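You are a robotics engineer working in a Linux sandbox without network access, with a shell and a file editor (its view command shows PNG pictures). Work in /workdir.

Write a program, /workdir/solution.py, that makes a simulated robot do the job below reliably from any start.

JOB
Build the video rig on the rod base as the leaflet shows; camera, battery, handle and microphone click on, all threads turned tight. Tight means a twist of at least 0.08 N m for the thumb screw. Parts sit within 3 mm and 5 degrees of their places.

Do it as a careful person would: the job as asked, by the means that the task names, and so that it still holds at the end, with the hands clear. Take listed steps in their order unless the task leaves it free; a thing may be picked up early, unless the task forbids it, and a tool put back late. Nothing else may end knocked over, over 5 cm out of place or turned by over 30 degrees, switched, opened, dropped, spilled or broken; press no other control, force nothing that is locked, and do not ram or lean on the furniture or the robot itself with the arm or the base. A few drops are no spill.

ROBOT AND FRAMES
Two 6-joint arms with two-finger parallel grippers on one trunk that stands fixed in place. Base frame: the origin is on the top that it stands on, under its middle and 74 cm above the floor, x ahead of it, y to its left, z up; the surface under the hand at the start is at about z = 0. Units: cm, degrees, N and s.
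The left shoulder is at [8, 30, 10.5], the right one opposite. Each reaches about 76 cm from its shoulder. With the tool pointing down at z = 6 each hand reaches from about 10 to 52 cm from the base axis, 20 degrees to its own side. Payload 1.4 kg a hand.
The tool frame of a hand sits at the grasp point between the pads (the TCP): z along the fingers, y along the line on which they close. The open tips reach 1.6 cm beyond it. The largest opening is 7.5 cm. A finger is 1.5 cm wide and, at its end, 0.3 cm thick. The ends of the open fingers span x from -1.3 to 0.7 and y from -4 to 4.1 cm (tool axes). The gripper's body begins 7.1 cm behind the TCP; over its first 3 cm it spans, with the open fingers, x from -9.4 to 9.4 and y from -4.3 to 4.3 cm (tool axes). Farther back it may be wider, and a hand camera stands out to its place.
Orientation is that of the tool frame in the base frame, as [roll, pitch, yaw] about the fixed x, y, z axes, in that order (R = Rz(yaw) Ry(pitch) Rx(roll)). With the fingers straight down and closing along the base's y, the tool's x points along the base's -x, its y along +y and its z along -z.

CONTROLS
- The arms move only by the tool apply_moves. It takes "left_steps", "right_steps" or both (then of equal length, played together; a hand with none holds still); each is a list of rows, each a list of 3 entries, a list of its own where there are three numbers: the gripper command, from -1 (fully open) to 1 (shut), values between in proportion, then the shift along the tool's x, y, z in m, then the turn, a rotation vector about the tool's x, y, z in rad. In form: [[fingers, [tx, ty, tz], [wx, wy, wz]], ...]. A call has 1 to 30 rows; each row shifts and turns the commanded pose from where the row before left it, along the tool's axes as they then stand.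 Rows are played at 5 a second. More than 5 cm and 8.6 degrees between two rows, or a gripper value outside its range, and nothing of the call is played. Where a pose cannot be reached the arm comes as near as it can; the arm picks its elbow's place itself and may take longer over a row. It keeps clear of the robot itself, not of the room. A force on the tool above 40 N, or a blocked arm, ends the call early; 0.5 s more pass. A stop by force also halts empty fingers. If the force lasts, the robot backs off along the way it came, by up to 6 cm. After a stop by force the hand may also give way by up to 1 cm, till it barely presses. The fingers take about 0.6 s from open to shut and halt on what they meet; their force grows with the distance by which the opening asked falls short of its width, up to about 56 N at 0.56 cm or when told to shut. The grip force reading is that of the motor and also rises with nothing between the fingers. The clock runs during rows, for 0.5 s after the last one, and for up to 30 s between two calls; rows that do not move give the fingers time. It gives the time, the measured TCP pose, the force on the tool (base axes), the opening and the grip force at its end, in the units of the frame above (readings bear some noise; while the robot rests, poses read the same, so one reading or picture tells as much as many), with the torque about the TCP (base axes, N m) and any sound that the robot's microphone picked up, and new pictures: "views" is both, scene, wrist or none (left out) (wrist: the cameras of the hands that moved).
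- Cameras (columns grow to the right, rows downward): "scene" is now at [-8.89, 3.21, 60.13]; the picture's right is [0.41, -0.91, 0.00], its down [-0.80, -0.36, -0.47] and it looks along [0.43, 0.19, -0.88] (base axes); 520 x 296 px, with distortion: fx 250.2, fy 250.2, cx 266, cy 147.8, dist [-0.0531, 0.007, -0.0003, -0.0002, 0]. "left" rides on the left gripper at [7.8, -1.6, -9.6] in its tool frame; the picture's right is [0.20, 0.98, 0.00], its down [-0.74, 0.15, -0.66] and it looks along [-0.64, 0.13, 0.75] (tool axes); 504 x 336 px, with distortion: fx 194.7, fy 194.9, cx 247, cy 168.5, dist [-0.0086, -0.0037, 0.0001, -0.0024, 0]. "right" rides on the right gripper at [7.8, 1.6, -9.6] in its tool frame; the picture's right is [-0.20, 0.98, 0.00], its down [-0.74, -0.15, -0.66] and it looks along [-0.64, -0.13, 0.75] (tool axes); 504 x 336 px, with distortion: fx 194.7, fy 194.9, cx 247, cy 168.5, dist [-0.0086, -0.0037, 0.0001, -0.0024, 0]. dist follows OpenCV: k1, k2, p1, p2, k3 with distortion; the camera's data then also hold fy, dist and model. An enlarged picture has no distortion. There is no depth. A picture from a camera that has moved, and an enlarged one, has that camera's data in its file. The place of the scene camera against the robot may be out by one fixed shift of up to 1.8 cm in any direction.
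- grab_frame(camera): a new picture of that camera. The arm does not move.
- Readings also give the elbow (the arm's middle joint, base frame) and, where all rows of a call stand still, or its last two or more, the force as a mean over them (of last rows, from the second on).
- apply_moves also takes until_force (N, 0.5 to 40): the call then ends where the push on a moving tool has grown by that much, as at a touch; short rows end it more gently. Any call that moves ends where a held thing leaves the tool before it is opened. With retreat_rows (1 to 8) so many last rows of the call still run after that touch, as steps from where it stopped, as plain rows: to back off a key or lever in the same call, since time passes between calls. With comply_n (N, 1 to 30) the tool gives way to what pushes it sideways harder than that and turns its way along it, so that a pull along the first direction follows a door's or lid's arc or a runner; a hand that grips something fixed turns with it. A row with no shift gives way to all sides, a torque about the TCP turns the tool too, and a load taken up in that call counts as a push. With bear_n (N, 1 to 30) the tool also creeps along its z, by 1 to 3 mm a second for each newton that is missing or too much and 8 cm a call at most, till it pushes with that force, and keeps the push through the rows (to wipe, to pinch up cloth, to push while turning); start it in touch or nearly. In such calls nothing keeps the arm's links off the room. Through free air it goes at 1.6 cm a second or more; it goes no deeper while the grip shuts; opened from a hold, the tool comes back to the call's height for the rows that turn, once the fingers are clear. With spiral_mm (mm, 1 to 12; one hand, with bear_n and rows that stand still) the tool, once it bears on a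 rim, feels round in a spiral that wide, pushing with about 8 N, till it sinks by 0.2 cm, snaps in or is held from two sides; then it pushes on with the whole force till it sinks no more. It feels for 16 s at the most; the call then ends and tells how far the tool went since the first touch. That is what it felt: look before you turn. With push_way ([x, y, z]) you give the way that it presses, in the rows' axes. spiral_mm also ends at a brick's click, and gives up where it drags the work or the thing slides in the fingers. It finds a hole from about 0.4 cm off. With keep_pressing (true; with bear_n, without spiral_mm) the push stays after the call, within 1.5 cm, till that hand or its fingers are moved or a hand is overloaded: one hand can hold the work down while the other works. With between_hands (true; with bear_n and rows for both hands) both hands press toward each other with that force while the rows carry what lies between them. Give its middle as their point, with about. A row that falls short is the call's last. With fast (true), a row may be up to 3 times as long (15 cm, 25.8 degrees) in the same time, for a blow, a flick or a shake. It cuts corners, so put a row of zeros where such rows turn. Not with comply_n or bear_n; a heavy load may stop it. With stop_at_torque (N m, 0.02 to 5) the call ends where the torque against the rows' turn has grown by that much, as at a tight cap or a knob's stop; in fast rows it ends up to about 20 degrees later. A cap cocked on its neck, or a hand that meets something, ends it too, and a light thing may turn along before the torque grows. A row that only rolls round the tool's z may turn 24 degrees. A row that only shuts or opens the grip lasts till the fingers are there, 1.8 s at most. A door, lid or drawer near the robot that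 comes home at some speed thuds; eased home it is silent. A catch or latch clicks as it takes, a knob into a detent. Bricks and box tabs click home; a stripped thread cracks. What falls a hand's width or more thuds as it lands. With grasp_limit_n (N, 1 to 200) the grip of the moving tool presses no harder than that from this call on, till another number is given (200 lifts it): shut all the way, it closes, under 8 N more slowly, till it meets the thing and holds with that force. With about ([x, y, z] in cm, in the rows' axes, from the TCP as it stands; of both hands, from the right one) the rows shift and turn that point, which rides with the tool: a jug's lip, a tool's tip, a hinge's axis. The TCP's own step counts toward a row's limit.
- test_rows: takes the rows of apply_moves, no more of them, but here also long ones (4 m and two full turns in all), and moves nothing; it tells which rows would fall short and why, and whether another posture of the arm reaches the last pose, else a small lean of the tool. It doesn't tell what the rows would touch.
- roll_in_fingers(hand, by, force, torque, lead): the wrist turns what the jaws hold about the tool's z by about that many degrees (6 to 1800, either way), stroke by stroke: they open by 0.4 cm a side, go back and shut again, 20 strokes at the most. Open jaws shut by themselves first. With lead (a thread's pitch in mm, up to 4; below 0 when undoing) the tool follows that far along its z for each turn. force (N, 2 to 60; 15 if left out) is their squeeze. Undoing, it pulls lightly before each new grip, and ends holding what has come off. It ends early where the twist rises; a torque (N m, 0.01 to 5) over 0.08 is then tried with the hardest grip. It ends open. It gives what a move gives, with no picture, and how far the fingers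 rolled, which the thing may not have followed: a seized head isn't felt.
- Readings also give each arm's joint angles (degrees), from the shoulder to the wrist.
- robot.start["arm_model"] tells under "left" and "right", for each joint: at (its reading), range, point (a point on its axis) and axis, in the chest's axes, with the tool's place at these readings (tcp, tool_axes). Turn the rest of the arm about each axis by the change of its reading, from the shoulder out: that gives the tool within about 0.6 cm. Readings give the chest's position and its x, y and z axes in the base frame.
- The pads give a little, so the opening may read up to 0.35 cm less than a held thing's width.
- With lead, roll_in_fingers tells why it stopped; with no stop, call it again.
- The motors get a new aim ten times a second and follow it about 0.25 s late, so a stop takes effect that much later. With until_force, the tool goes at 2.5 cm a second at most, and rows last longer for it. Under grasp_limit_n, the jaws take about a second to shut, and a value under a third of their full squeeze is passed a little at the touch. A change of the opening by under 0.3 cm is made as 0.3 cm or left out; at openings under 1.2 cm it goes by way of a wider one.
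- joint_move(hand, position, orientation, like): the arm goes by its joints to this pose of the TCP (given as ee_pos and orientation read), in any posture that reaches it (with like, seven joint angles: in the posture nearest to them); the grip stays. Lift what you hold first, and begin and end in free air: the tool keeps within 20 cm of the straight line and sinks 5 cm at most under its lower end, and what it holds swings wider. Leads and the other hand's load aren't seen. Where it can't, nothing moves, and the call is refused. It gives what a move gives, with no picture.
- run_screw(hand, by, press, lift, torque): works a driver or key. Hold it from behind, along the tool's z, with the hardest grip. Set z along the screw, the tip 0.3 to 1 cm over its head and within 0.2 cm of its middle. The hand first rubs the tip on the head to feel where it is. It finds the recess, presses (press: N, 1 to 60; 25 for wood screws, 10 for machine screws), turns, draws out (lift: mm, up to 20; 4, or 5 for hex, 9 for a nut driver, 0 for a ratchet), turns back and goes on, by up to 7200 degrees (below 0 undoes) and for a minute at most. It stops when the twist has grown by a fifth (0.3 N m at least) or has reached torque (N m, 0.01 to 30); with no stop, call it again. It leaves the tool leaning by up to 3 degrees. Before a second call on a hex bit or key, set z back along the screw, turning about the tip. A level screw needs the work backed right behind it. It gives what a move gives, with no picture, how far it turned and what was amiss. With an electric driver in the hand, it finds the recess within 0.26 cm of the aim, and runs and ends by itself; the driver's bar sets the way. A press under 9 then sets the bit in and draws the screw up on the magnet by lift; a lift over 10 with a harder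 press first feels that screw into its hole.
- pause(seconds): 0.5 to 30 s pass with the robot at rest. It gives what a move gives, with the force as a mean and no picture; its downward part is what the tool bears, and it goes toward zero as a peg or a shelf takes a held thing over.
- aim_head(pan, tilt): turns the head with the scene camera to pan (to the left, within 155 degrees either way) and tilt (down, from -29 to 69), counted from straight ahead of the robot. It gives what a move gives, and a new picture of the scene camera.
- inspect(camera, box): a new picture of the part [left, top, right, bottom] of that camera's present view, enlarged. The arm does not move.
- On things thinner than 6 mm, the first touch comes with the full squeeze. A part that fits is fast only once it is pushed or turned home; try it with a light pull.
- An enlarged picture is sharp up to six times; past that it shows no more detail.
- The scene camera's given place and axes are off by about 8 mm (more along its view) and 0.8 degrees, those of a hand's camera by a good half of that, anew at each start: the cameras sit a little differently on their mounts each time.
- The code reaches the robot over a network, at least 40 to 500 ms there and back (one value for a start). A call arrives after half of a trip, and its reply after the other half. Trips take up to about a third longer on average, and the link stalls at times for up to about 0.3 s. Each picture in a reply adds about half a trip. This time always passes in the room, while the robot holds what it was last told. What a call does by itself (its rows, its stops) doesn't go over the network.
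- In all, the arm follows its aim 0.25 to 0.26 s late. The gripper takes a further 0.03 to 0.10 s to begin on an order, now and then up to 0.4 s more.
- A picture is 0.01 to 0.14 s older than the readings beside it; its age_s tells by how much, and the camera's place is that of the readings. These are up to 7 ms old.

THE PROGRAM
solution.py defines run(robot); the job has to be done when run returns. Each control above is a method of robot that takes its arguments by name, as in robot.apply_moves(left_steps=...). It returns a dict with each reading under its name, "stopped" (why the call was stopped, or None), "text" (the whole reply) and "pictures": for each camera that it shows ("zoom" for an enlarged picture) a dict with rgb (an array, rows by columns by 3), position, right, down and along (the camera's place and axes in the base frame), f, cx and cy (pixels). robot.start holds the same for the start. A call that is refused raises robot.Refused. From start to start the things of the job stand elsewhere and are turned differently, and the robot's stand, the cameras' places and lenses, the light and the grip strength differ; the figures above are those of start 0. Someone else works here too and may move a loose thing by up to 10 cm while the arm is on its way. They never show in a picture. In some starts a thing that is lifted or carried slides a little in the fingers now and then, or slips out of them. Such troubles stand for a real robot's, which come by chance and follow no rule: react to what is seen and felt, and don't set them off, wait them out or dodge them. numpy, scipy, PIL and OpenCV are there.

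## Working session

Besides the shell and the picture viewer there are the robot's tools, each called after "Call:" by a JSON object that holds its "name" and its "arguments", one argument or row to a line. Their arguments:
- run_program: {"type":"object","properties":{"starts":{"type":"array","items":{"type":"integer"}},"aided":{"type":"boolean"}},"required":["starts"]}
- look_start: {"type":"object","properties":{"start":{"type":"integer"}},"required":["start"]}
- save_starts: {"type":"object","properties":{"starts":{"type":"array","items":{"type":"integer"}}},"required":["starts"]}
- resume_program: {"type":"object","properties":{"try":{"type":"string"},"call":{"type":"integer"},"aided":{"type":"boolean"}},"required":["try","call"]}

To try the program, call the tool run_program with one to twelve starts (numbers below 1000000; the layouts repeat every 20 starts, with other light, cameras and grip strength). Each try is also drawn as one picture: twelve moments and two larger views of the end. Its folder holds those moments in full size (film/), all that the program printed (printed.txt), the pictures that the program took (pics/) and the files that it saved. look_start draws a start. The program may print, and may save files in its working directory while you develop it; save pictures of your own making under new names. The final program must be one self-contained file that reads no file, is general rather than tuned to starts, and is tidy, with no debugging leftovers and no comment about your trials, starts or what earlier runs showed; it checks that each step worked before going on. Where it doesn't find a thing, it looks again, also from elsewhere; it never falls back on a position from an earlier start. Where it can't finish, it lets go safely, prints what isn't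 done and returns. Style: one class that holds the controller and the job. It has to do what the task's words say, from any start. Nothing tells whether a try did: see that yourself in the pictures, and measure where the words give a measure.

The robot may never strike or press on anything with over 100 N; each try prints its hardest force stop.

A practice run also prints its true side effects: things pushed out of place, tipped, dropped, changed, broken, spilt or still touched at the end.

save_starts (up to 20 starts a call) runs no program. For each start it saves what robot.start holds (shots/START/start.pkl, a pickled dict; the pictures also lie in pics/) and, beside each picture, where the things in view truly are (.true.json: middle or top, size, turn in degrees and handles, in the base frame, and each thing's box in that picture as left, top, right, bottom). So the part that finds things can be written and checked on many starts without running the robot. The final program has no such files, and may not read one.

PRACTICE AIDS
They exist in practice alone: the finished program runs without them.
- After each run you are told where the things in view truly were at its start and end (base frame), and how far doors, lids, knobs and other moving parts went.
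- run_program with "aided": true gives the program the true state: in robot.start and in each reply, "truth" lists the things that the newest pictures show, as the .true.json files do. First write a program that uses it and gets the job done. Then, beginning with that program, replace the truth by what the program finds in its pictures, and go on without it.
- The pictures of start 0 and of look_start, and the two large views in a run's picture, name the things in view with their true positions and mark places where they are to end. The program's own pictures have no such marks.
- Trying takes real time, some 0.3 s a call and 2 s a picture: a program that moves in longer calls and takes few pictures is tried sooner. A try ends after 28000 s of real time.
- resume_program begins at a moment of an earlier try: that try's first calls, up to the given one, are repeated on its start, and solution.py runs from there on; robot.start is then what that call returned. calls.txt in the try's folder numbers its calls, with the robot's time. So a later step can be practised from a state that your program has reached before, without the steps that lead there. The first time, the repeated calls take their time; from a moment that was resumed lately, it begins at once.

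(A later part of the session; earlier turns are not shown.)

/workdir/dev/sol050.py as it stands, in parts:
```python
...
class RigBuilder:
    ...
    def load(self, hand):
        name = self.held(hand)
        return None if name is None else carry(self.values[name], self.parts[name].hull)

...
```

```bash
cd /workdir/dev; for s in 25 34 24 31 33 29; do echo "== $s"; grep "LEFT hood\|VERIFY hood\|LEFT green\|VERIFY green\|VERIFY orange\|LEFT orange\|PUT hood" ../runs/050_start$s/log.txt | cut -c1-190; done
```

```text
== 25
[632 1618s 2021r] PUT hood left hood [-0.01 13.66  1.69 -0.    0.   -0.  ]
[670 1679s 2103r] LEFT hood [ 0.07 13.67  1.68 -0.01  0.01 -0.01] off [0.08 0.58] [([30.1, 28.9, 6.8], -90.0, 1)]
[714 1765s 2198r] LEFT green filter [ 0.21 14.83  4.71  0.01 -0.   -0.01] off [0.28 1.13] [([30.2, 26.7, 9.3], -90.0, 1)]
[758 1849s 2283r] LEFT orange filter [ 0.16 16.63  4.61  0.02  0.01 -0.  ] off [0.22 1.51] [([30.2, 28.5, 9.3], -90.0, 1)]
[765 1873s 2301r] VERIFY hood True [ 0.13 13.7   1.7  -0.02  0.   -0.01] error 0.54 [([30.2, 28.9, 6.8], -90.0, 1)]
[770 1885s 2317r] VERIFY green filter True [ 0.3  14.91  4.71  0.02 -0.   -0.  ] error 0.44 [([30.2, 26.7, 9.3], -90.0, 1)]
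[774 1890s 2323r] VERIFY orange filter True [ 0.27 16.84  4.67  0.04  0.01 -0.  ] error 0.68 [([30.2, 28.5, 9.3], -90.0, 1)]
[1005 2380s 2841r] VERIFY hood True [ 0.07 13.64  1.78 -0.02  0.   -0.01] error 0.38 [([30.2, 28.9, 6.8], -90.0, 1)]
[1010 2392s 2850r] VERIFY green filter True [ 0.36 14.84  4.45  0.   -0.    0.  ] error 0.54 [([30.2, 26.8, 9.3], -90.0, 1)]
[1014 2395s 2857r] VERIFY orange filter True [ 0.29 16.85  4.65  0.04  0.01 -0.  ] error 0.67 [([30.2, 28.5, 9.3], -90.0, 1)]
== 34
[652 1723s 2194r] PUT hood left hood [ 0.11 13.67  1.65 -0.    0.   -0.01]
[681 1781s 2267r] LEFT hood [ 0.18 13.67  1.67 -0.02  0.   -0.01] off [0.1  0.65] [([30.2, -11.1, 6.8], -90.0, 1)]
[702 1810s 2299r] LEFT hood [ 0.21 13.63  1.68 -0.01 -0.   -0.01] off [0.08 0.6 ] [([30.3, -11.1, 6.8], -90.0, 1)]
[747 1899s 2394r] LEFT green filter [ 0.27 14.5   4.58 -0.03  0.    0.  ] off [0.07 0.99] [([30.3, -13.3, 9.3], -90.0, 1)]
[792 1989s 2500r] LEFT orange filter [ 0.23 16.37  4.51 -0.03  0.01  0.01] off [0.06 0.91] [([30.2, -11.5, 9.3], -90.0, 1)]
[799 2015s 2517r] VERIFY hood True [ 0.17 13.72  1.74 -0.01  0.   -0.01] error 0.80 [([30.2, -11.1, 6.8], -90.0, 1)]
[803 2022s 2525r] VERIFY green filter True [ 0.17 15.08  4.88  0.06  0.01  0.01] error 0.92 [([30.2, -13.3, 9.3], -90.0, 1)]
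[807 2028s 2536r] VERIFY orange filter True [ 0.14 16.57  4.52 -0.    0.02  0.  ] error 0.23 [([30.2, -11.5, 9.3], -90.0, 1)]
[832 2089s 2587r] LEFT hood [ 0.17 13.62  1.66 -0.01 -0.   -0.01] off [0.07 0.52] [([30.2, -11.1, 6.8], -90.0, 1)]
[855 2150s 2640r] LEFT green filter [ 0.2  14.58  4.54 -0.03  0.01  0.01] off [0.06 0.84] [([30.3, -13.3, 9.3], -90.0, 1)]
[862 2177s 2657r] VERIFY hood True [ 0.2  13.73  1.69 -0.02  0.    0.  ] error 0.85 [([30.2, -11.0, 6.8], -90.0, 1)]
[866 2185s 2667r] VERIFY green filter True [ 0.23 15.07  4.87  0.06  0.01  0.01] error 0.88 [([30.3, -13.3, 9.3], -90.0, 1)]
[870 2193s 2675r] VERIFY orange filter True [ 0.04 16.59  4.52 -0.    0.03  0.01] error 0.34 [([30.2, -11.5, 9.3], -90.0, 1)]
[895 2253s 2725r] LEFT hood [ 0.2  13.62  1.66 -0.02 -0.   -0.02] off [0.09 0.73] [([30.2, -11.1, 6.8], -91.0, 1)]
[918 2315s 2778r] LEFT green filter [ 0.26 14.37  4.7  -0.03  0.01 -0.01] off [0.25 1.07] [([30.2, -13.4, 9.3], -91.0, 1)]
[1203 2952s 3394r] VERIFY hood True [ 0.09 13.68  1.79 -0.01  0.01 -0.02] error 0.49 [([30.3, -11.1, 6.8], -91.0, 1)]
[1208 2962s 3402r] VERIFY green filter True [ 0.22 15.04  4.79  0.06  0.   -0.02] error 0.84 [([30.2, -13.4, 9.3], -91.0, 1)]
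[1212 2967s 3407r] VERIFY orange filter True [ 0.01 16.82  4.39  0.02  0.05  0.  ] error 0.68 [([30.3, -11.5, 9.3], -91.0, 1)]
[1231 2999s 3435r] LEFT green filter [ 0.21 14.43  4.57 -0.03  0.01 -0.01] off [0.16 1.2 ] [([30.3, -13.4, 9.3], -91.0, 1)]
[1238 3025s 3449r] VERIFY hood True [ 0.16 13.66  1.79 -0.02  0.   -0.02] error 0.57 [([30.3, -11.1, 6.8], -91.0, 1)]
[1243 3036s 3459r] VERIFY green filter True [ 0.3  15.06  4.95  0.07 -0.   -0.02] error 1.05 [([30.3, -13.4, 9.3], -91.0, 1)]
[1247 3041s 3464r] VERIFY orange filter True [ 0.37 16.88  4.61  0.04 -0.01 -0.03] error 0.69 [([30.3, -11.5, 9.3], -91.0, 1)]
[1267 3076s 3493r] LEFT green filter [ 0.27 14.42  4.59 -0.04 -0.   -0.01] off [0.17 1.25] [([30.3, -13.4, 9.3], -91.0, 1)]
[1274 3102s 3507r] VERIFY hood True [ 0.17 13.68  1.78 -0.02  0.   -0.02] error 0.74 [([30.3, -11.1, 6.8], -91.0, 1)]
[1279 3112s 3516r] VERIFY green filter True [ 0.38 15.09  4.88  0.07 -0.01 -0.03] error 0.99 [([30.3, -13.4, 9.3], -91.0, 1)]
[1283 3118s 3521r] VERIFY orange filter True [ 0.41 16.89  4.23  0.02  0.01  0.  ] error 0.80 [([30.3, -11.5, 9.3], -91.0, 1)]
[1302 3151s 3551r] LEFT green filter [ 0.27 14.42  4.57 -0.04  0.   -0.01] off [0.18 1.17] [([30.3, -13.3, 9.3], -91.0, 1)]
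== 24
[755 1938s 2407r] PUT hood left hood [-0.12 13.65  1.7  -0.    0.    0.01]
[797 2017s 2537r] LEFT hood [-0.12 14.43  1.74 -0.02  0.    0.04] off [0.79 1.99] [([29.7, 19.7, 6.8], -87.0, 1)]
[822 2055s 2596r] LEFT hood [-0.2  13.58  1.72 -0.01  0.    0.02] off [0.06 0.79] [([29.8, 18.8, 6.8], -89.0, 1)]
[865 2150s 2700r] LEFT green filter [-0.2  14.7   4.56  0.    0.01  0.01] off [0.22 1.3 ] [([29.7, 16.6, 9.3], -89.0, 1)]
[909 2241s 2800r] LEFT orange filter [-0.19 16.42  4.62  0.    0.01  0.02] off [0.19 1.18] [([29.8, 18.4, 9.3], -89.0, 1)]
[916 2264s 2814r] VERIFY hood True [-0.24 13.52  1.71 -0.02  0.01  0.01] error 0.26 [([29.8, 18.8, 6.8], -89.0, 1)]
[920 2268s 2820r] VERIFY green filter True [-0.15 14.53  4.68 -0.01 -0.01  0.01] error 0.36 [([29.8, 16.6, 9.3], -89.0, 1)]
[924 2272s 2827r] VERIFY orange filter True [-0.06 16.25  4.68 -0.01 -0.01  0.01] error 0.46 [([29.8, 18.4, 9.3], -89.0, 1)]
[1149 2764s 3317r] VERIFY hood True [-0.23 13.54  1.73 -0.02  0.01  0.01] error 0.27 [([29.8, 18.8, 6.8], -89.0, 1)]
[1153 2768s 3323r] VERIFY green filter True [-0.14 14.57  4.7  -0.01 -0.01  0.01] error 0.36 [([29.8, 16.6, 9.3], -89.0, 1)]
[1157 2773s 3327r] VERIFY orange filter True [-0.06 16.25  4.68 -0.02 -0.01  0.01] error 0.43 [([29.8, 18.4, 9.3], -89.0, 1)]
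== 31
[75 287s 472r] PUT hood left None [ -0.75 -19.41   0.8    0.     0.     2.09]
[91 317s 522r] LEFT hood [ -0.44 -19.26   0.89  -0.    -0.01   2.1 ] off [0.36 0.68] [([26.8, -28.9, 6.1], 30.0, 0)]
[733 2204s 2606r] PUT hood right hood [-0.03 13.7   1.72 -0.    0.   -0.  ]
[764 2288s 2707r] LEFT hood [ 0.01 13.66  1.73 -0.01 -0.    0.  ] off [0.08 0.75] [([30.0, 8.9, 6.8], -90.0, 1)]
[813 2403s 2818r] LEFT green filter [ 0.07 14.53  4.56 -0.01 -0.   -0.01] off [0.05 0.42] [([30.1, 6.5, 9.3], -90.0, 1)]
[860 2513s 2941r] LEFT orange filter [ 0.08 16.42  4.58 -0.01  0.01 -0.02] off [0.06 0.92] [([30.2, 8.4, 9.3], -90.0, 1)]
[867 2542s 2958r] VERIFY hood True [ 0.04 13.66  1.76 -0.02  0.01 -0.  ] error 0.34 [([30.2, 8.9, 6.8], -90.0, 1)]
[871 2547s 2964r] VERIFY green filter True [ 0.05 14.46  4.76 -0.02  0.02 -0.  ] error 0.38 [([30.2, 6.6, 9.3], -90.0, 1)]
[875 2552s 2970r] VERIFY orange filter True [ 0.05 16.29  4.64 -0.02  0.02 -0.01] error 0.15 [([30.2, 8.4, 9.3], -90.0, 1)]
[1096 3119s 3509r] VERIFY hood True [ 0.05 13.7   1.76 -0.02  0.01 -0.  ] error 0.43 [([30.2, 8.9, 6.8], -90.0, 1)]
[1100 3124s 3514r] VERIFY green filter True [ 0.05 14.49  4.77 -0.02  0.02 -0.01] error 0.39 [([30.2, 6.6, 9.3], -90.0, 1)]
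[1104 3128s 3519r] VERIFY orange filter True [ 0.07 16.31  4.63 -0.02  0.02 -0.01] error 0.15 [([30.2, 8.5, 9.3], -90.0, 1)]
== 33
[652 1697s 2093r] PUT hood left hood [-0.07 13.67  1.7  -0.    0.    0.  ]
[678 1737s 2159r] LEFT hood [ 0.07 13.69  1.67 -0.01  0.01 -0.  ] off [0.08 0.74] [([30.1, 18.9, 6.8], -90.0, 1)]
[724 1836s 2260r] LEFT green filter [ 0.28 14.85  4.81  0.02 -0.01 -0.  ] off [0.43 2.26] [([30.2, 16.7, 9.3], -90.0, 1)]
[742 1864s 2296r] LEFT green filter [ 0.2  14.86  4.59  0.01  0.   -0.  ] off [0.24 1.59] [([30.2, 16.7, 9.3], -90.0, 1)]
[788 1960s 2405r] LEFT orange filter [ 0.04 16.45  4.51  0.    0.03 -0.02] off [0.1  1.71] [([30.2, 18.4, 9.3], -91.0, 1)]
[795 1984s 2420r] VERIFY hood True [ 0.02 13.63  1.73 -0.02  0.01 -0.01] error 0.33 [([30.1, 18.9, 6.8], -91.0, 1)]
[799 1988s 2426r] VERIFY green filter True [ 0.16 14.89  4.74  0.03  0.   -0.01] error 0.55 [([30.2, 16.7, 9.3], -91.0, 1)]
[803 1992s 2436r] VERIFY orange filter True [ 0.2  16.38  4.67 -0.01  0.   -0.01] error 0.37 [([30.2, 18.4, 9.3], -91.0, 1)]
[1054 2582s 3064r] VERIFY hood True [ 0.03 13.65  1.75 -0.02  0.01 -0.01] error 0.44 [([30.2, 18.9, 6.8], -91.0, 1)]
[1058 2585s 3069r] VERIFY green filter True [ 0.16 14.94  4.78  0.03  0.   -0.01] error 0.67 [([30.2, 16.7, 9.3], -91.0, 1)]
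[1062 2590s 3076r] VERIFY orange filter True [ 0.29 16.42  4.63 -0.   -0.01 -0.01] error 0.28 [([30.2, 18.4, 9.3], -91.0, 1)]
== 29
[615 1774s 2093r] PUT hood left None [-14.25  18.09   0.     0.     0.     2.09]
[631 1801s 2127r] LEFT hood [-14.2   18.22   0.09   0.01  -0.     2.09] off [0.17 0.42] [([13.0, 8.6, 5.3], 30.0, 0)]
[649 1857s 2165r] PUT hood right hood [-0.09 13.65  1.77  0.    0.    0.  ]
[689 1942s 2275r] LEFT hood [-0.06 13.68  1.74 -0.01 -0.    0.01] off [0.04 0.51] [([30.0, 8.9, 6.8], -90.0, 1)]
[734 2054s 2391r] LEFT green filter [ 0.1  14.71  4.62  0.   -0.    0.01] off [0.1  0.86] [([30.1, 6.7, 9.3], -89.0, 1)]
[806 2240s 2609r] LEFT orange filter [ 0.1  16.39  4.55 -0.    0.    0.  ] off [0.04 0.58] [([30.1, 8.4, 9.3], -90.0, 1)]
[813 2268s 2627r] VERIFY hood True [ 0.06 13.69  1.74 -0.01  0.01  0.01] error 0.61 [([30.1, 8.9, 6.8], -90.0, 1)]
[817 2273s 2632r] VERIFY green filter True [ 0.07 14.6   4.72 -0.02  0.02  0.01] error 0.31 [([30.2, 6.7, 9.3], -89.0, 1)]
[821 2278s 2638r] VERIFY orange filter True [ 0.02 16.26  4.57 -0.02  0.02  0.01] error 0.17 [([30.1, 8.4, 9.3], -90.0, 1)]
[1049 2870s 3215r] VERIFY hood True [ 0.05 13.71  1.75 -0.01  0.01  0.01] error 0.68 [([30.1, 8.9, 6.8], -90.0, 1)]
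[1053 2875s 3220r] VERIFY green filter True [ 0.08 14.62  4.75 -0.02  0.02  0.01] error 0.36 [([30.2, 6.7, 9.3], -89.0, 1)]
[1057 2880s 3225r] VERIFY orange filter True [ 0.02 16.3   4.62 -0.02  0.02  0.01] error 0.17 [([30.2, 8.4, 9.3], -89.0, 1)]
```

```bash
cd /workdir; cat src/c_parts.py
```

```text
# ---------------------------------------------------------------- the rig

# The world's frame lies on the table under the middle of the rod base, with y toward the rig's front.
# Each part is modelled the way it stands on the finished rig.
BOARD = ((-10, 20.85), (-35.42, 48.42), (0, 0.8))
SCREW_BLOCKS = [(13, 1, 2.13), (13, 6.5, 2.13)]
MICROPHONE_BLOCK = (16, -10.5, 1.5)

# Where parts can stand in their holders.
SEATS = {"green": [frame((13, 15.2, 1.1))], "orange": [frame((13, 20.8, 1.1))],
         "screw": [frame((x, y, top + 0.34)) for x, y, top in SCREW_BLOCKS],
         "microphone": [frame(MICROPHONE_BLOCK, turn(2, yaw)) for yaw in (0, np.pi)],
         "rod": [frame((x, 38, 2.3)) for x in (3.6, 9.2)]}
SEAT_DEPTHS = {"green": 1.9, "orange": 1.9, "screw": 1.0, "microphone": 0.6}

# Each part and its kind, in the order in which they are told apart best.
PARTS = {"green filter": "green", "orange filter": "orange", "camera": "camera", "hood": "hood", "battery": "battery",
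         "handle": "handle", "lens support": "support", "microphone": "microphone", "rod 1": "rod", "rod 2": "rod",
         "thumb screw 1": "screw", "thumb screw 2": "screw"}
EITHER_WAY = turn(2, [0, np.pi])
SLIPS = [(0.4, 6), (1.2, 15), (2, 40)]
RESTING, OVERHANGING, SEATED = ((0.3, 0.3, 0.1), (6, 6, 7)), (0.4, 10), ((0.12, 0.12, 0.1), 1.0)
PROPPED = (0.5, 12)

# A part whose front does not show is taken to stand as on the rig, or to lie on the side that faces the robot there.
AS_LAID_OUT = np.outer(Y, Y) + 3 * np.outer(Z, X)


def floor_height(spots, rim=0.3):
    (near, far), (right, left), (_, top) = BOARD
    return top * ((np.abs(spots[..., 0] - (near + far) / 2) < (far - near) / 2 + rim)
                  & (np.abs(spots[..., 1] - (left + right) / 2) < (left - right) / 2 + rim))


def window(xs, y, zs):
    return corners(xs, y, zs)[[0, 1, 3, 2]]


def walls(floor):
    """The edges round the floor of a recess, each of which shows where its wall does."""
    return [(np.array([a + 0.5 * unit(b - a), b - 0.5 * unit(b - a)]), unit(floor.mean(0) - (a + b) / 2))
            for a, b in zip(floor, np.roll(floor, -1, 0))]


def base_solids():
    rings = []
    for half, ys in ((1.75, (-1.25, 5.25)), (1.85, (-7.65, -4.55))):
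        rings += [(rectangle(both(half), ys, 4.8), Z)] + walls(rectangle(both(half), ys, 4.25))
    for x in (-3, 3):
        rings += [(circle((x, 7.4, 4.8), 0.26, 2, 12), Z), (circle((x, 9, 3), 0.78, 1), Y)]
    return [box(both(4.6), both(9), (0.8, 4.8), "dark", 0, rings), box(both(5.8), (-8.5, 8), (0.8, 1.15), "dark", 0.15)]


def holder_solids():
    x, y, top = MICROPHONE_BLOCK
    solids = [box((8.8, 17.2), (13, 23), (0.8, 2.93), "dark", 0.1),
              box(both(1.6, x), both(2, y), (0.8, top), "dark", 0.08, [(rectangle(both(0.85, x), both(0.9, y), top), Z)])]
    solids += [box(both(1.2, x), both(1.2, y), (0.8, top), "dark", 0.08, [(circle((x, y, top), 0.34, 2, 12), Z)])
               for x, y, top in SCREW_BLOCKS]
    return solids + [box((2.77, 10), both(0.39, y), (0.8, 1.9), "dark", 0.15) for y in (33, 43)]


def bench_shapes(fixtures):
    """The board with what is fixed on it, to be seen, and the fixtures alone, to be kept clear of."""
    return shape(fixtures + [box(*BOARD, "board")]), shape(fixtures, 5)


def leaflet_shape():
    """The card with the lines between its panels, from the middle of its lower edge."""
    lines = [corners(0, y, (1, 26.8)) for y in (-10, 0, 10)] + [corners(0, both(20), z) for z in (9.4, 18.1)]
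    return shape([box((0, 0.05), both(21), (0, 29.7), "white", 0, [(line, -X) for line in lines])])


def keep_out_shape(leaflet=None):
    """The room behind the leaflet, or wherever it may stand, and around the leads."""
    card = (corners(23.5, (-28, 40), 0.7) + [[[0, 0, 0]], [[15, 0, 26]]] if leaflet is None
            else carry(leaflet, corners(0, both(21.3), (0, 30)))).reshape(-1, 3)
    leads = [box(xs, ys, (0, height), "white") for ys in ((-50, -38.5), (52.5, 61))
             for xs, height in (((-8, 30), 0.3), ((-8, -2), 1.3))]
    return shape([solid(np.vstack([card, card * [1, 1, 0]]), "white")] + leads, 5)


def all_tilts(rest, axis):
    """Ways that may point down in a part that has fallen onto something."""
    if axis is not None:
        return [unit(rest + slope * np.eye(3)[axis]) for slope in (-1.5, -0.8, -0.35, 0.35, 0.8, 1.5)]
    return [turn(2, 2.4 * index) @ turn(1, np.arccos(height)) @ Z for index, height in enumerate(np.linspace(-0.98, 0.98, 56))]


def pinches(middle, closing, width, cost=0.0, depths=(0.9, 0.1)):
    """Grasps across a width from all round: the tool's poses in the part's frame, widths and costs."""
    first = unit(np.cross(closing, Y if abs(closing[1]) < 0.9 else X))
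    out = []
    for angle, flip, depth in itertools.product(np.radians(np.arange(0, 360, 7.5)), (1, -1), depths):
        ahead = np.cos(angle) * first + np.sin(angle) * np.cross(closing, first)
        axes = np.c_[np.cross(flip * closing, ahead), flip * closing, ahead]
        out.append((frame(np.array(middle) - depth * ahead, axes), width, cost + 0.5 * depth + 4 * max(0, depth - 1)))
    return out


def round_pinches(middle, width, cost=0.0, depths=(0.9,)):
    """Grasps across a barrel that lies along y, coming at it from the side."""
    every = [grasp for angle in np.radians(np.arange(0, 180, 15))
             for grasp in pinches(middle, turn(1, angle) @ X, width, cost, depths)]
    return [grasp for grasp in every if np.isclose(abs(grasp[0][1, 2]), np.sin(np.radians([0, 15, 30, 45]))).any()]


def kind_of_part(solids, key, rests, falls, grasps, spins=np.eye(3)[None], unsteady=0.0, clearance=1.1, axis=None,
                 faintest=0.5, weight=0.0, hollow=None, firm=False, twins=np.eye(3)[None]):
    """A kind of part: its shape, the solid to look for, the ways it lies, its grasps and its symmetry.

    A firm part is one that the pads always square up between them. Twins are turns that look alike but are not.
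    """
    model = shape(solids)
    matter = model if hollow is None else shape(hollow, 5)
    poses, widths, costs = (np.array(column) for column in zip(*grasps))

    def clear(which, tests):
        for aside, back, wider in tests:
            middles, radii = hand_balls("left", widths[which] + wider)
            points = carry(poses[which] @ frame((aside, 0, -back)), middles)
            room = gaps(matter, points.reshape(-1, 3), np.tile(radii, len(points)), 0.1)
            which = which[room.reshape(len(points), -1).min(1) > 0]
        return which
    free = clear(np.arange(len(poses)), [(0, back, 0.3) for back in (0, 1, 2.5)])
    for cost, tests in ((3, corners((0.1, -0.1), -0.05, 0.18)), (1.5, corners((0.35, -0.35), (1, 2, 3), clearance))):
        costs = costs + cost * ~np.isin(np.arange(len(poses)), clear(free, tests))
    return SimpleNamespace(model=model, key=key, rests=rests, falls=falls, tilts=all_tilts(rests[0], axis),
                           grasps=poses[free], widths=widths[free], costs=costs[free], unsteady=unsteady,
                           opening=lambda width: np.minimum(width + clearance, WIDEST),
                           spins=frame(axes=spins), twins=frame(axes=twins), axis=axis, faintest=faintest, weight=weight, firm=firm,
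                           hull=np.vstack([thinned(model.skin, 50).at, model.points[ConvexHull(model.points).vertices][::2]]))


def without_spin(kind, cov):
    """Covariance of a part's pose without the turn that changes nothing."""
    kept = np.ones(6) if kind.axis is None else 1 - np.eye(6)[3 + kind.axis]
    return cov * np.outer(kept, kept)


def looseness(kind, pose, shift, degrees):
    return without_spin(kind, about_middle(kind.model, pose, shift, degrees))


def rod_kind():
    solids = [drum(1, [(-7, 0.63), (-6.88, 0.75), (6.88, 0.75), (7, 0.63)], "steel")]
    grasps = [grasp for y, cost in ((0, 0.3), (1.5, 0), (-1.5, 0), (3, 0.5), (-3, 0.5))
              for grasp in pinches((0, y, 0), X, 1.5, cost, (1.0, 1.2))]
    spins = np.vstack([turn(1, angle) @ EITHER_WAY for angle in np.radians((0, 15, -15, 30, -30))])
    grasps = [grasp for grasp in grasps if grasp[0][2, 2] < -0.5]
    return kind_of_part(solids, 0, [-Z], [], grasps, spins, axis=1, faintest=0.35, firm=True)


def screw_kind():
    solids = [drum(2, [(0.23, 0.9), (0.29, 0.96), (1.34, 0.96), (1.4, 0.9)], "red"),
              drum(2, [(-0.34, 0.48), (0.23, 0.48)], "red"), drum(2, [(-1.3, 0.23), (-0.34, 0.23)], "steel")]
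    grasps = pinches((0, 0, 0.85), Y, 1.9, 0, (1.0, 1.25))
    grasps += [grasp for grasp in pinches((0, 0, -1.12), Y, 0.46, 0.5, (1.1, 1.25)) if abs(grasp[0][2, 2]) < 0.4]
    grasps += [grasp for grasp in pinches((0, 0, 0.05), Z, 2.7, 2.5, (1.2,)) if grasp[0][0, 2] > 0.999]
    return kind_of_part(solids, 0, [X], [unit(X - 0.42 * Z), Z], grasps, turn(2, np.radians(np.arange(0, 360, 15))), axis=2)


def support_kind():
    rings = [(circle((x, 0.9 * y, 1.3), 0.79, 1), y * Y) for x in (-3, 3) for y in (-1, 1)]
    solids = [box(both(4.3), both(0.9), (0, 2.6), "red", 0.12, rings), box(both(1.38), both(0.59), (2.4, 4), "black", 0.15)]
    grasps = pinches((0, 0, 1.7), Y, 1.8, 0, (0.7, 1.1)) + pinches((0, 0, 3.3), X, 2.76, 2, (1.0,))
    grasps += [grasp for x in (-3.2, 3.2) for grasp in pinches((x, 0, 1.3), Z, 2.6, 3, (1.1,))]
    return kind_of_part(solids, 0, [-Z], [Y, X], grasps, EITHER_WAY, firm=True)


def hood_kind():
    bores = [(circle((x, 0, 1.3), 0.8, 1), -Y) for x in (-3, 3)]
    slots = [(rectangle(both(3.62), both(0.39, y), 9.85), Z) for y in (0.87, 2.67)]
    flare = np.vstack([corners(both(4.08), 3.53, (2.63, 9.7)), corners(both(5.34), 6.34, (2.24, 10.41))])
    solids = [box(both(4.3), (0, 4.2), (0, 2.6), "dark", 0.05, bores),
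              box(both(4.08), (0, 3.53), (2.6, 9.85), "black", 0, slots + [(window(both(2.85), 0, (3.6, 9.07)), -Y)]),
              solid(flare, "black")]
    hollow = [solids[0], box(both(4.08), (0, 3.53), (2.6, 3.6), "black"), box(both(4.08), (0, 3.53), (9.07, 9.85), "black")]
    hollow += [box(xs, (0, 3.53), (3.6, 9.07), "black") for xs in ((-4.08, -2.85), (2.85, 4.08))]
    hollow += [solid(np.vstack([flare[wall], flare[wall] + 0.2 * inward]), "black")
               for wall, inward in (([0, 1, 4, 5], X), ([2, 3, 6, 7], -X), ([0, 2, 4, 6], Z), ([1, 3, 5, 7], -Z))]
    grasps = []
    for middle, closing, width, cost, way in (
            ((0, 3.17, 9.9), Y, 6.34, 0, -Z), ((3.9, 3.17, 6.3), Y, 6.34, 2, -X), ((-3.9, 3.17, 6.3), Y, 6.34, 2, X),
            ((0, 2.1, 0.9), Y, 4.2, 3, Z), ((0, 0.9, 9.46), Z, 0.78, 3, Y), ((0, 0.9, 1.8), Z, 3.6, 3, Y),
            ((3.47, 0.9, 6.3), X, 1.23, 3, Y), ((-3.47, 0.9, 6.3), X, 1.23, 3, Y), ((0, 5.4, 10.07), unit(Z - 0.25 * Y), 0.25, 3, -Y),
            ((4.81, 5.4, 6.3), unit(X - 0.45 * Y), 0.25, 3, -Y), ((-4.81, 5.4, 6.3), unit(X + 0.45 * Y), 0.25, 3, -Y)):
        grasps += [grasp for grasp in pinches(middle, closing, width, cost, (0.1 if width > 6 else 0.6,)) if grasp[0][:3, 2] @ way > 0.6]
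    falls = [-Y, Y, unit(X - 0.16 * Y), unit(-X - 0.16 * Y), unit(Z - 0.09 * Y)]
    return kind_of_part(solids, 1, [-Z], falls, grasps, hollow=hollow, weight=0.6)


def filter_kind(colour):
    rings = [(window(both(2.93), 0.3 * y, (0.68, 6.32)), y * Y) for y in (-1, 1)] + walls(window(both(2.93), 0, (0.68, 6.32)))
    plate = np.vstack([corners(both(3.5), both(0.3), (0.2, 7.03)), corners(both(3.3), both(0.1), 0)])
    solids = [box(both(1.6), both(0.3), (6.8, 9.4), colour, 0.03), solid(plate, colour, 0, rings)]
    grasps = pinches((0, 0, 8.5), Y, 0.6, 0, (0.6,)) + pinches((0, 0, 8.5), X, 3.2, 1, (0.6,))
    grasps = [grasp for grasp in grasps if grasp[0][2, 2] < 0.1]
    return kind_of_part(solids, 0, [Y], [], grasps, EITHER_WAY, clearance=0.7, firm=True)


def camera_kind():
    vents = [(window(2.8, both(0.115, y), (4.8, 6)), X) for y in np.arange(-2.935, -0.9, 0.5)]
    solids = [box(both(2.8), both(3.6), (0, 6.6), "white", 0.5, vents)]
    solids += [drum(1, [(a, 2.4), (b, 2.4)], colour, (0, 0, 3.35))
               for a, b, colour in ((3.6, 9.98, "black"), (9.98, 10.57, "orange"), (10.57, 11.3, "black"))]
    solids += [foot(1.72, (-2.02, 4.4), 0, "dark"), box(both(2.08), (-3.61, -3.5), (2, 5.77), "dark"),
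               box(both(1.58), both(2.2), (6.6, 7.18), "dark", 0.08, [(rectangle(both(0.96), both(1.68), 7.18), Z)])]
    grasps = [grasp for y, cost in ((4.9, 1.5), (6, 2.2), (7.3, 3.5), (8.6, 6)) for grasp in round_pinches((0, y, 3.35), 4.8, cost)]
    return kind_of_part(solids, 1, [-X, -Z], [X], grasps + pinches((0, 2.2, 4.2), X, 5.6, 0, (0.1,)), weight=4.4)


def battery_kind():
    solids = [box(both(2.6), both(2), (0, 7), "blue", 0.4), foot(1.8, both(1.52), 0, "dark", 0.6, 0.25)]
    grasps = [grasp for z, cost in ((3.5, 0), (5.3, 0.3)) for closing, width in ((X, 5.2), (Y, 4))
              for grasp in pinches((0, 0, z), closing, width, cost)]
    return kind_of_part(solids, 0, [X, Y, -Z], [Z], grasps, EITHER_WAY, weight=2.8)


def handle_kind():
    solids = [box(both(1.19), both(4.8), (2.8, 4.8), "brown", 0.6), box(both(1.3), both(2), (0, 0.41), "dark", 0.08),
              box(both(0.76), both(0.91), (0.3, 2.9), "dark", 0.15), foot(0.9, both(1.6), 0, "dark", 0.6, 0.25),
              box(both(1.18), both(1.28), (4.75, 5.4), "dark", 0.08, [(rectangle(both(0.85), both(0.87), 5.4), Z)])]
    grasps = pinches((0, 0, 3.8), X, 2.38)
    for y in (-1, 1):
        grasps += pinches((0, 3 * y, 3.8), Z, 2, 1.5, (0.9, 0.4)) + pinches((0, 3 * y, 3.8), X, 2.38, 1, (0.6,))
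        grasps += pinches((0, 4 * y, 3.8), X, 2.38, 2.5, (0.9,))
    return kind_of_part(solids, 0, [-X, -Z], [Z], grasps, unsteady=2.0, weight=0.6, twins=EITHER_WAY)


def microphone_kind():
    axis = (0, 0, 2.47)
    solids = [drum(1, [(-5.26, 0.98), (0.09, 0.98)], "black", axis),
              drum(1, [(0.09, 0.98), (0.43, 1.35), (3.47, 1.35), (3.97, 0.84)], "foam", axis),
              box(both(0.6), both(1.1), (0.39, 1.48), "red", 0.15), box(both(1.02), both(1.11), (0, 0.36), "dark", 0.08),
              foot(0.81, both(0.87), 0, "dark", 0.6, 0.23)]
    grasps = [grasp for y, width, cost in ((-1.2, 1.96, 0), (-2.1, 1.96, 0.3), (-3.1, 1.96, 0.7), (-4.1, 1.96, 1.5), (2.2, 2.7, 2))
              for grasp in round_pinches((0, y, 2.47), width, cost, (0.9, 1.2))]
    return kind_of_part(solids, 1, [X, -X], [-Z, Z, unit(X - 0.6 * Z), unit(-X - 0.6 * Z)], grasps)


# The leaflet's steps in order: the part's kind, what carries it, its place on that, and the way it comes in from.
STEPS = {
    "far rod": ("rod", "base", (3, 10.5, 3), 5.5 * Y),
    "near rod": ("rod", "base", (-3, 10.5, 3), 5.5 * Y),
    "far thumb screw": ("screw", "base", (3, 7.4, 5.2), 0.9 * Z),
    "near thumb screw": ("screw", "base", (-3, 7.4, 5.2), 0.9 * Z),
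    "lens support": ("support", "base", (0, 11.4, 1.7), 7.0 * Y),
    "camera": ("camera", "base", (0, 0.8, 4.8), 0.6 * Z),
    "hood": ("hood", "base", (0, 13.7, 1.7), 3.8 * Y),
    "green filter": ("green", "hood", (0, 0.87, 2.85), 7.0 * Z),
    "orange filter": ("orange", "hood", (0, 2.67, 2.85), 7.0 * Z),
    "battery": ("battery", "base", (0, -6.1, 4.8), 0.6 * Z),
    "handle": ("handle", "camera", (0, 0, 7.18), 0.6 * Z),
    "microphone": ("microphone", "handle", (0, 0, 5.4), 0.6 * Z),
}

# The hood must sit closer than the rest, as its play on the rods adds to the filters' error.
WIDEST_GAPS = {"hood": 0.19, "green": 0.4, "orange": 0.4}

# Where the fingertips press a part that clicks on.
PRESS_POINTS = {"camera": (0, 0.8, 7.18), "battery": (0, 0, 7), "handle": (0, 0, 5.4), "microphone": (0, -0.45, 3.45)}


def kinds_of_parts():
    return {"rod": rod_kind(), "screw": screw_kind(), "support": support_kind(), "camera": camera_kind(),
            "hood": hood_kind(), "green": filter_kind("green"), "orange": filter_kind("orange"),
            "battery": battery_kind(), "handle": handle_kind(), "microphone": microphone_kind()}


APPROACH, REGRASP, HANDOVER = 4.0, 4.0, 0.5


def make_place(offset, out=Z, depth=0.0, origin=np.eye(4), **more):
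    """Where a part may be put on a carrier: the way out, how deep it sits, and how steeply the tool must point down."""
    plain = dict(final=False, cost=0.0, steepness=0.5, lean=0, carrier="bench", step=None, aside=np.zeros(3))
    return SimpleNamespace(pose=origin @ offset, offset=offset, out=out, depth=depth,
                           way=(depth + 1.5) * origin[:3, :3] @ out, **{**plain, **more})


def place_costs(place):
    return np.where(place.room > 0.02, place.reach + 0.2 / place.room.clip(0.02, 0.5) - 0.4, np.inf)


def room_between(giver, grasps, widths, openings):
    """The room between two hands on one part while either of them opens and backs away."""
    hands, least = (giver, other_hand(giver)), np.inf
    for mover, share, back in ((0, 0, 0), (0, 1, 0), (1, 1, 0), (0, 0.5, 0), (1, 0.5, 0), (0, 1, 1.5), (1, 1, 1.5)):
        moving = np.eye(2)[mover]
        (first, radii), (second, _) = map(hand_balls, hands, widths + share * moving * (openings - widths))
        between = cdist(carry(grasps[0], first - back * moving[0] * Z), carry(grasps[1], second - back * moving[1] * Z))
        least = min(least, (between - 1.1 * (radii + radii[:, None])).min())
        if least < 0.2:
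            break
    return least


def room_between_arms(hands, postures):
    """The least room between each arm and the other arm with its hand, over some postures of both."""
    arms, wholes = [], []
    for hand, joints in zip(hands, postures):
        (links, link_radii, tools), (middles, radii) = arm_balls(hand, joints), hand_balls(hand, WIDEST)
        arms.append((links.reshape(-1, 3), np.tile(link_radii, len(joints))))
        wholes.append((np.concatenate([links, carry(tools, middles)], 1).reshape(-1, 3), np.tile(np.r_[link_radii, radii], len(joints))))
    return min((cdist(arm[0], whole[0]) - arm[1][:, None] - whole[1]).min() for arm, whole in zip(arms, wholes[::-1]))
```

```bash
cd /workdir; python3 - <<'EOF'
import json
t=json.load(open('shots/4/pics/000_scene.true.json')) if __import__('os').path.exists('shots/4/pics/000_scene.true.json') else None
import glob;print(glob.glob('shots/4/**',recursive=True))
for e in (t if isinstance(t,list) else t.get('things',t)): print(str(e)[:330])
EOF
```

```text
['shots/4/', 'shots/4/start.pkl', 'shots/4/pics', 'shots/4/pics/000_scene.png', 'shots/4/pics/000_left.json', 'shots/4/pics/000_left.png', 'shots/4/pics/000_scene.json', 'shots/4/pics/000_scene.true.json', 'shots/4/pics/000_right.true.json', 'shots/4/pics/000_right.png', 'shots/4/pics/000_left.true.json', 'shots/4/pics/000_right.json']
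{'name': 'rig rod', 'centre': [30.8, 23.0, 1.5], 'size': [14.0, 1.5, 1.5], 'yaw': -28.0, 'tilt': 0, 'foot_top_z': [0.8, 2.3], 'box': [228, 115, 263, 141]}
{'name': 'rig rod', 'centre': [45.2, 46.9, 1.5], 'size': [14.0, 1.5, 1.5], 'yaw': -52.0, 'tilt': 0, 'foot_top_z': [0.8, 2.3], 'box': [195, 76, 222, 85]}
{'name': 'lens support', 'centre': [32.6, 50.3, 2.8], 'size': [1.8, 8.6, 4.0], 'yaw': -83.0, 'tilt': 0, 'foot_top_z': [0.8, 4.8]}
{'name': 'matte box hood', 'centre': [29.8, 38.0, 6.1], 'size': [6.4, 10.8, 10.6], 'yaw': 159.0, 'tilt': 0, 'foot_top_z': [0.8, 11.4], 'box': [192, 84, 221, 131]}
{'name': 'orange filter slide', 'centre': [43.0, 22.8, 5.8], 'size': [0.6, 7.0, 9.4], 'yaw': -90.0, 'tilt': 0, 'foot_top_z': [1.1, 10.5], 'box': [255, 79, 264, 106]}
{'name': 'green filter slide', 'centre': [43.0, 17.2, 5.8], 'size': [0.6, 7.0, 9.4], 'yaw': -90.0, 'tilt': 0, 'foot_top_z': [1.1, 10.5], 'box': [270, 83, 279, 110]}
{'name': 'thumb screw', 'centre': [41.5, -3.2, 1.8], 'size': [1.9, 1.9, 2.8], 'yaw': -156.0, 'tilt': 90, 'foot_top_z': [0.6, 2.9], 'box': [327, 121, 336, 127]}
{'name': 'thumb screw', 'centre': [45.6, 27.6, 1.8], 'size': [1.9, 1.9, 2.8], 'yaw': -127.0, 'tilt': 90, 'foot_top_z': [0.7, 2.9], 'box': [246, 91, 253, 97]}
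{'name': 'box camera', 'centre': [22.2, -22.0, 3.6], 'size': [15.0, 5.6, 7.8], 'yaw': 15.0, 'tilt': 90, 'foot_top_z': [0.8, 6.4], 'box': [367, 164, 404, 224]}
{'name': 'block battery', 'centre': [46.1, -29.0, 2.8], 'size': [4.0, 5.2, 7.6], 'yaw': 169.0, 'tilt': 90, 'foot_top_z': [0.8, 4.8], 'box': [398, 124, 430, 144]}
{'name': 'top handle', 'centre': [46.7, -13.8, 2.1], 'size': [9.6, 2.6, 6.0], 'yaw': 172.0, 'tilt': 91, 'foot_top_z': [0.7, 3.4], 'box': [354, 108, 376, 132]}
{'name': 'rig microphone', 'centre': [48.2, 4.2, 2.0], 'size': [9.2, 2.7, 4.4], 'yaw': -97.0, 'tilt': 82, 'foot_top_z': [0.4, 3.7], 'box': [301, 98, 328, 112]}
{'name': 'white lead', 'centre': [42.0, -38.0, 0.3], 'corners': [[27.1, -38.0, 0.6], [27.1, -38.0, 0.6], [56.9, -38.0, 0.6], [56.9, -38.0, 0.6]], 'top_z': 0.6, 'box': [433, 122, 440, 198]}
{'name': 'green lead', 'centre': [42.0, -41.5, 0.3], 'corners': [[27.1, -41.4, 0.6], [27.1, -41.4, 0.6], [56.9, -41.4, 0.6], [56.9, -41.4, 0.6]], 'top_z': 0.6, 'box': [444, 124, 452, 201]}
{'name': 'yellow lead', 'centre': [42.0, -45.0, 0.3], 'corners': [[27.1, -45.1, 0.7], [27.1, -45.1, 0.7], [56.9, -45.1, 0.7], [56.9, -45.1, 0.7]], 'top_z': 0.7, 'box': [455, 137, 464, 197]}
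{'name': 'white plug', 'centre': [25.0, -38.0, 0.6], 'size': [1.7, 1.1, 4.7], 'yaw': -90.0, 'tilt': 90, 'foot_top_z': [0.0, 1.1], 'box': [435, 198, 444, 214]}
```

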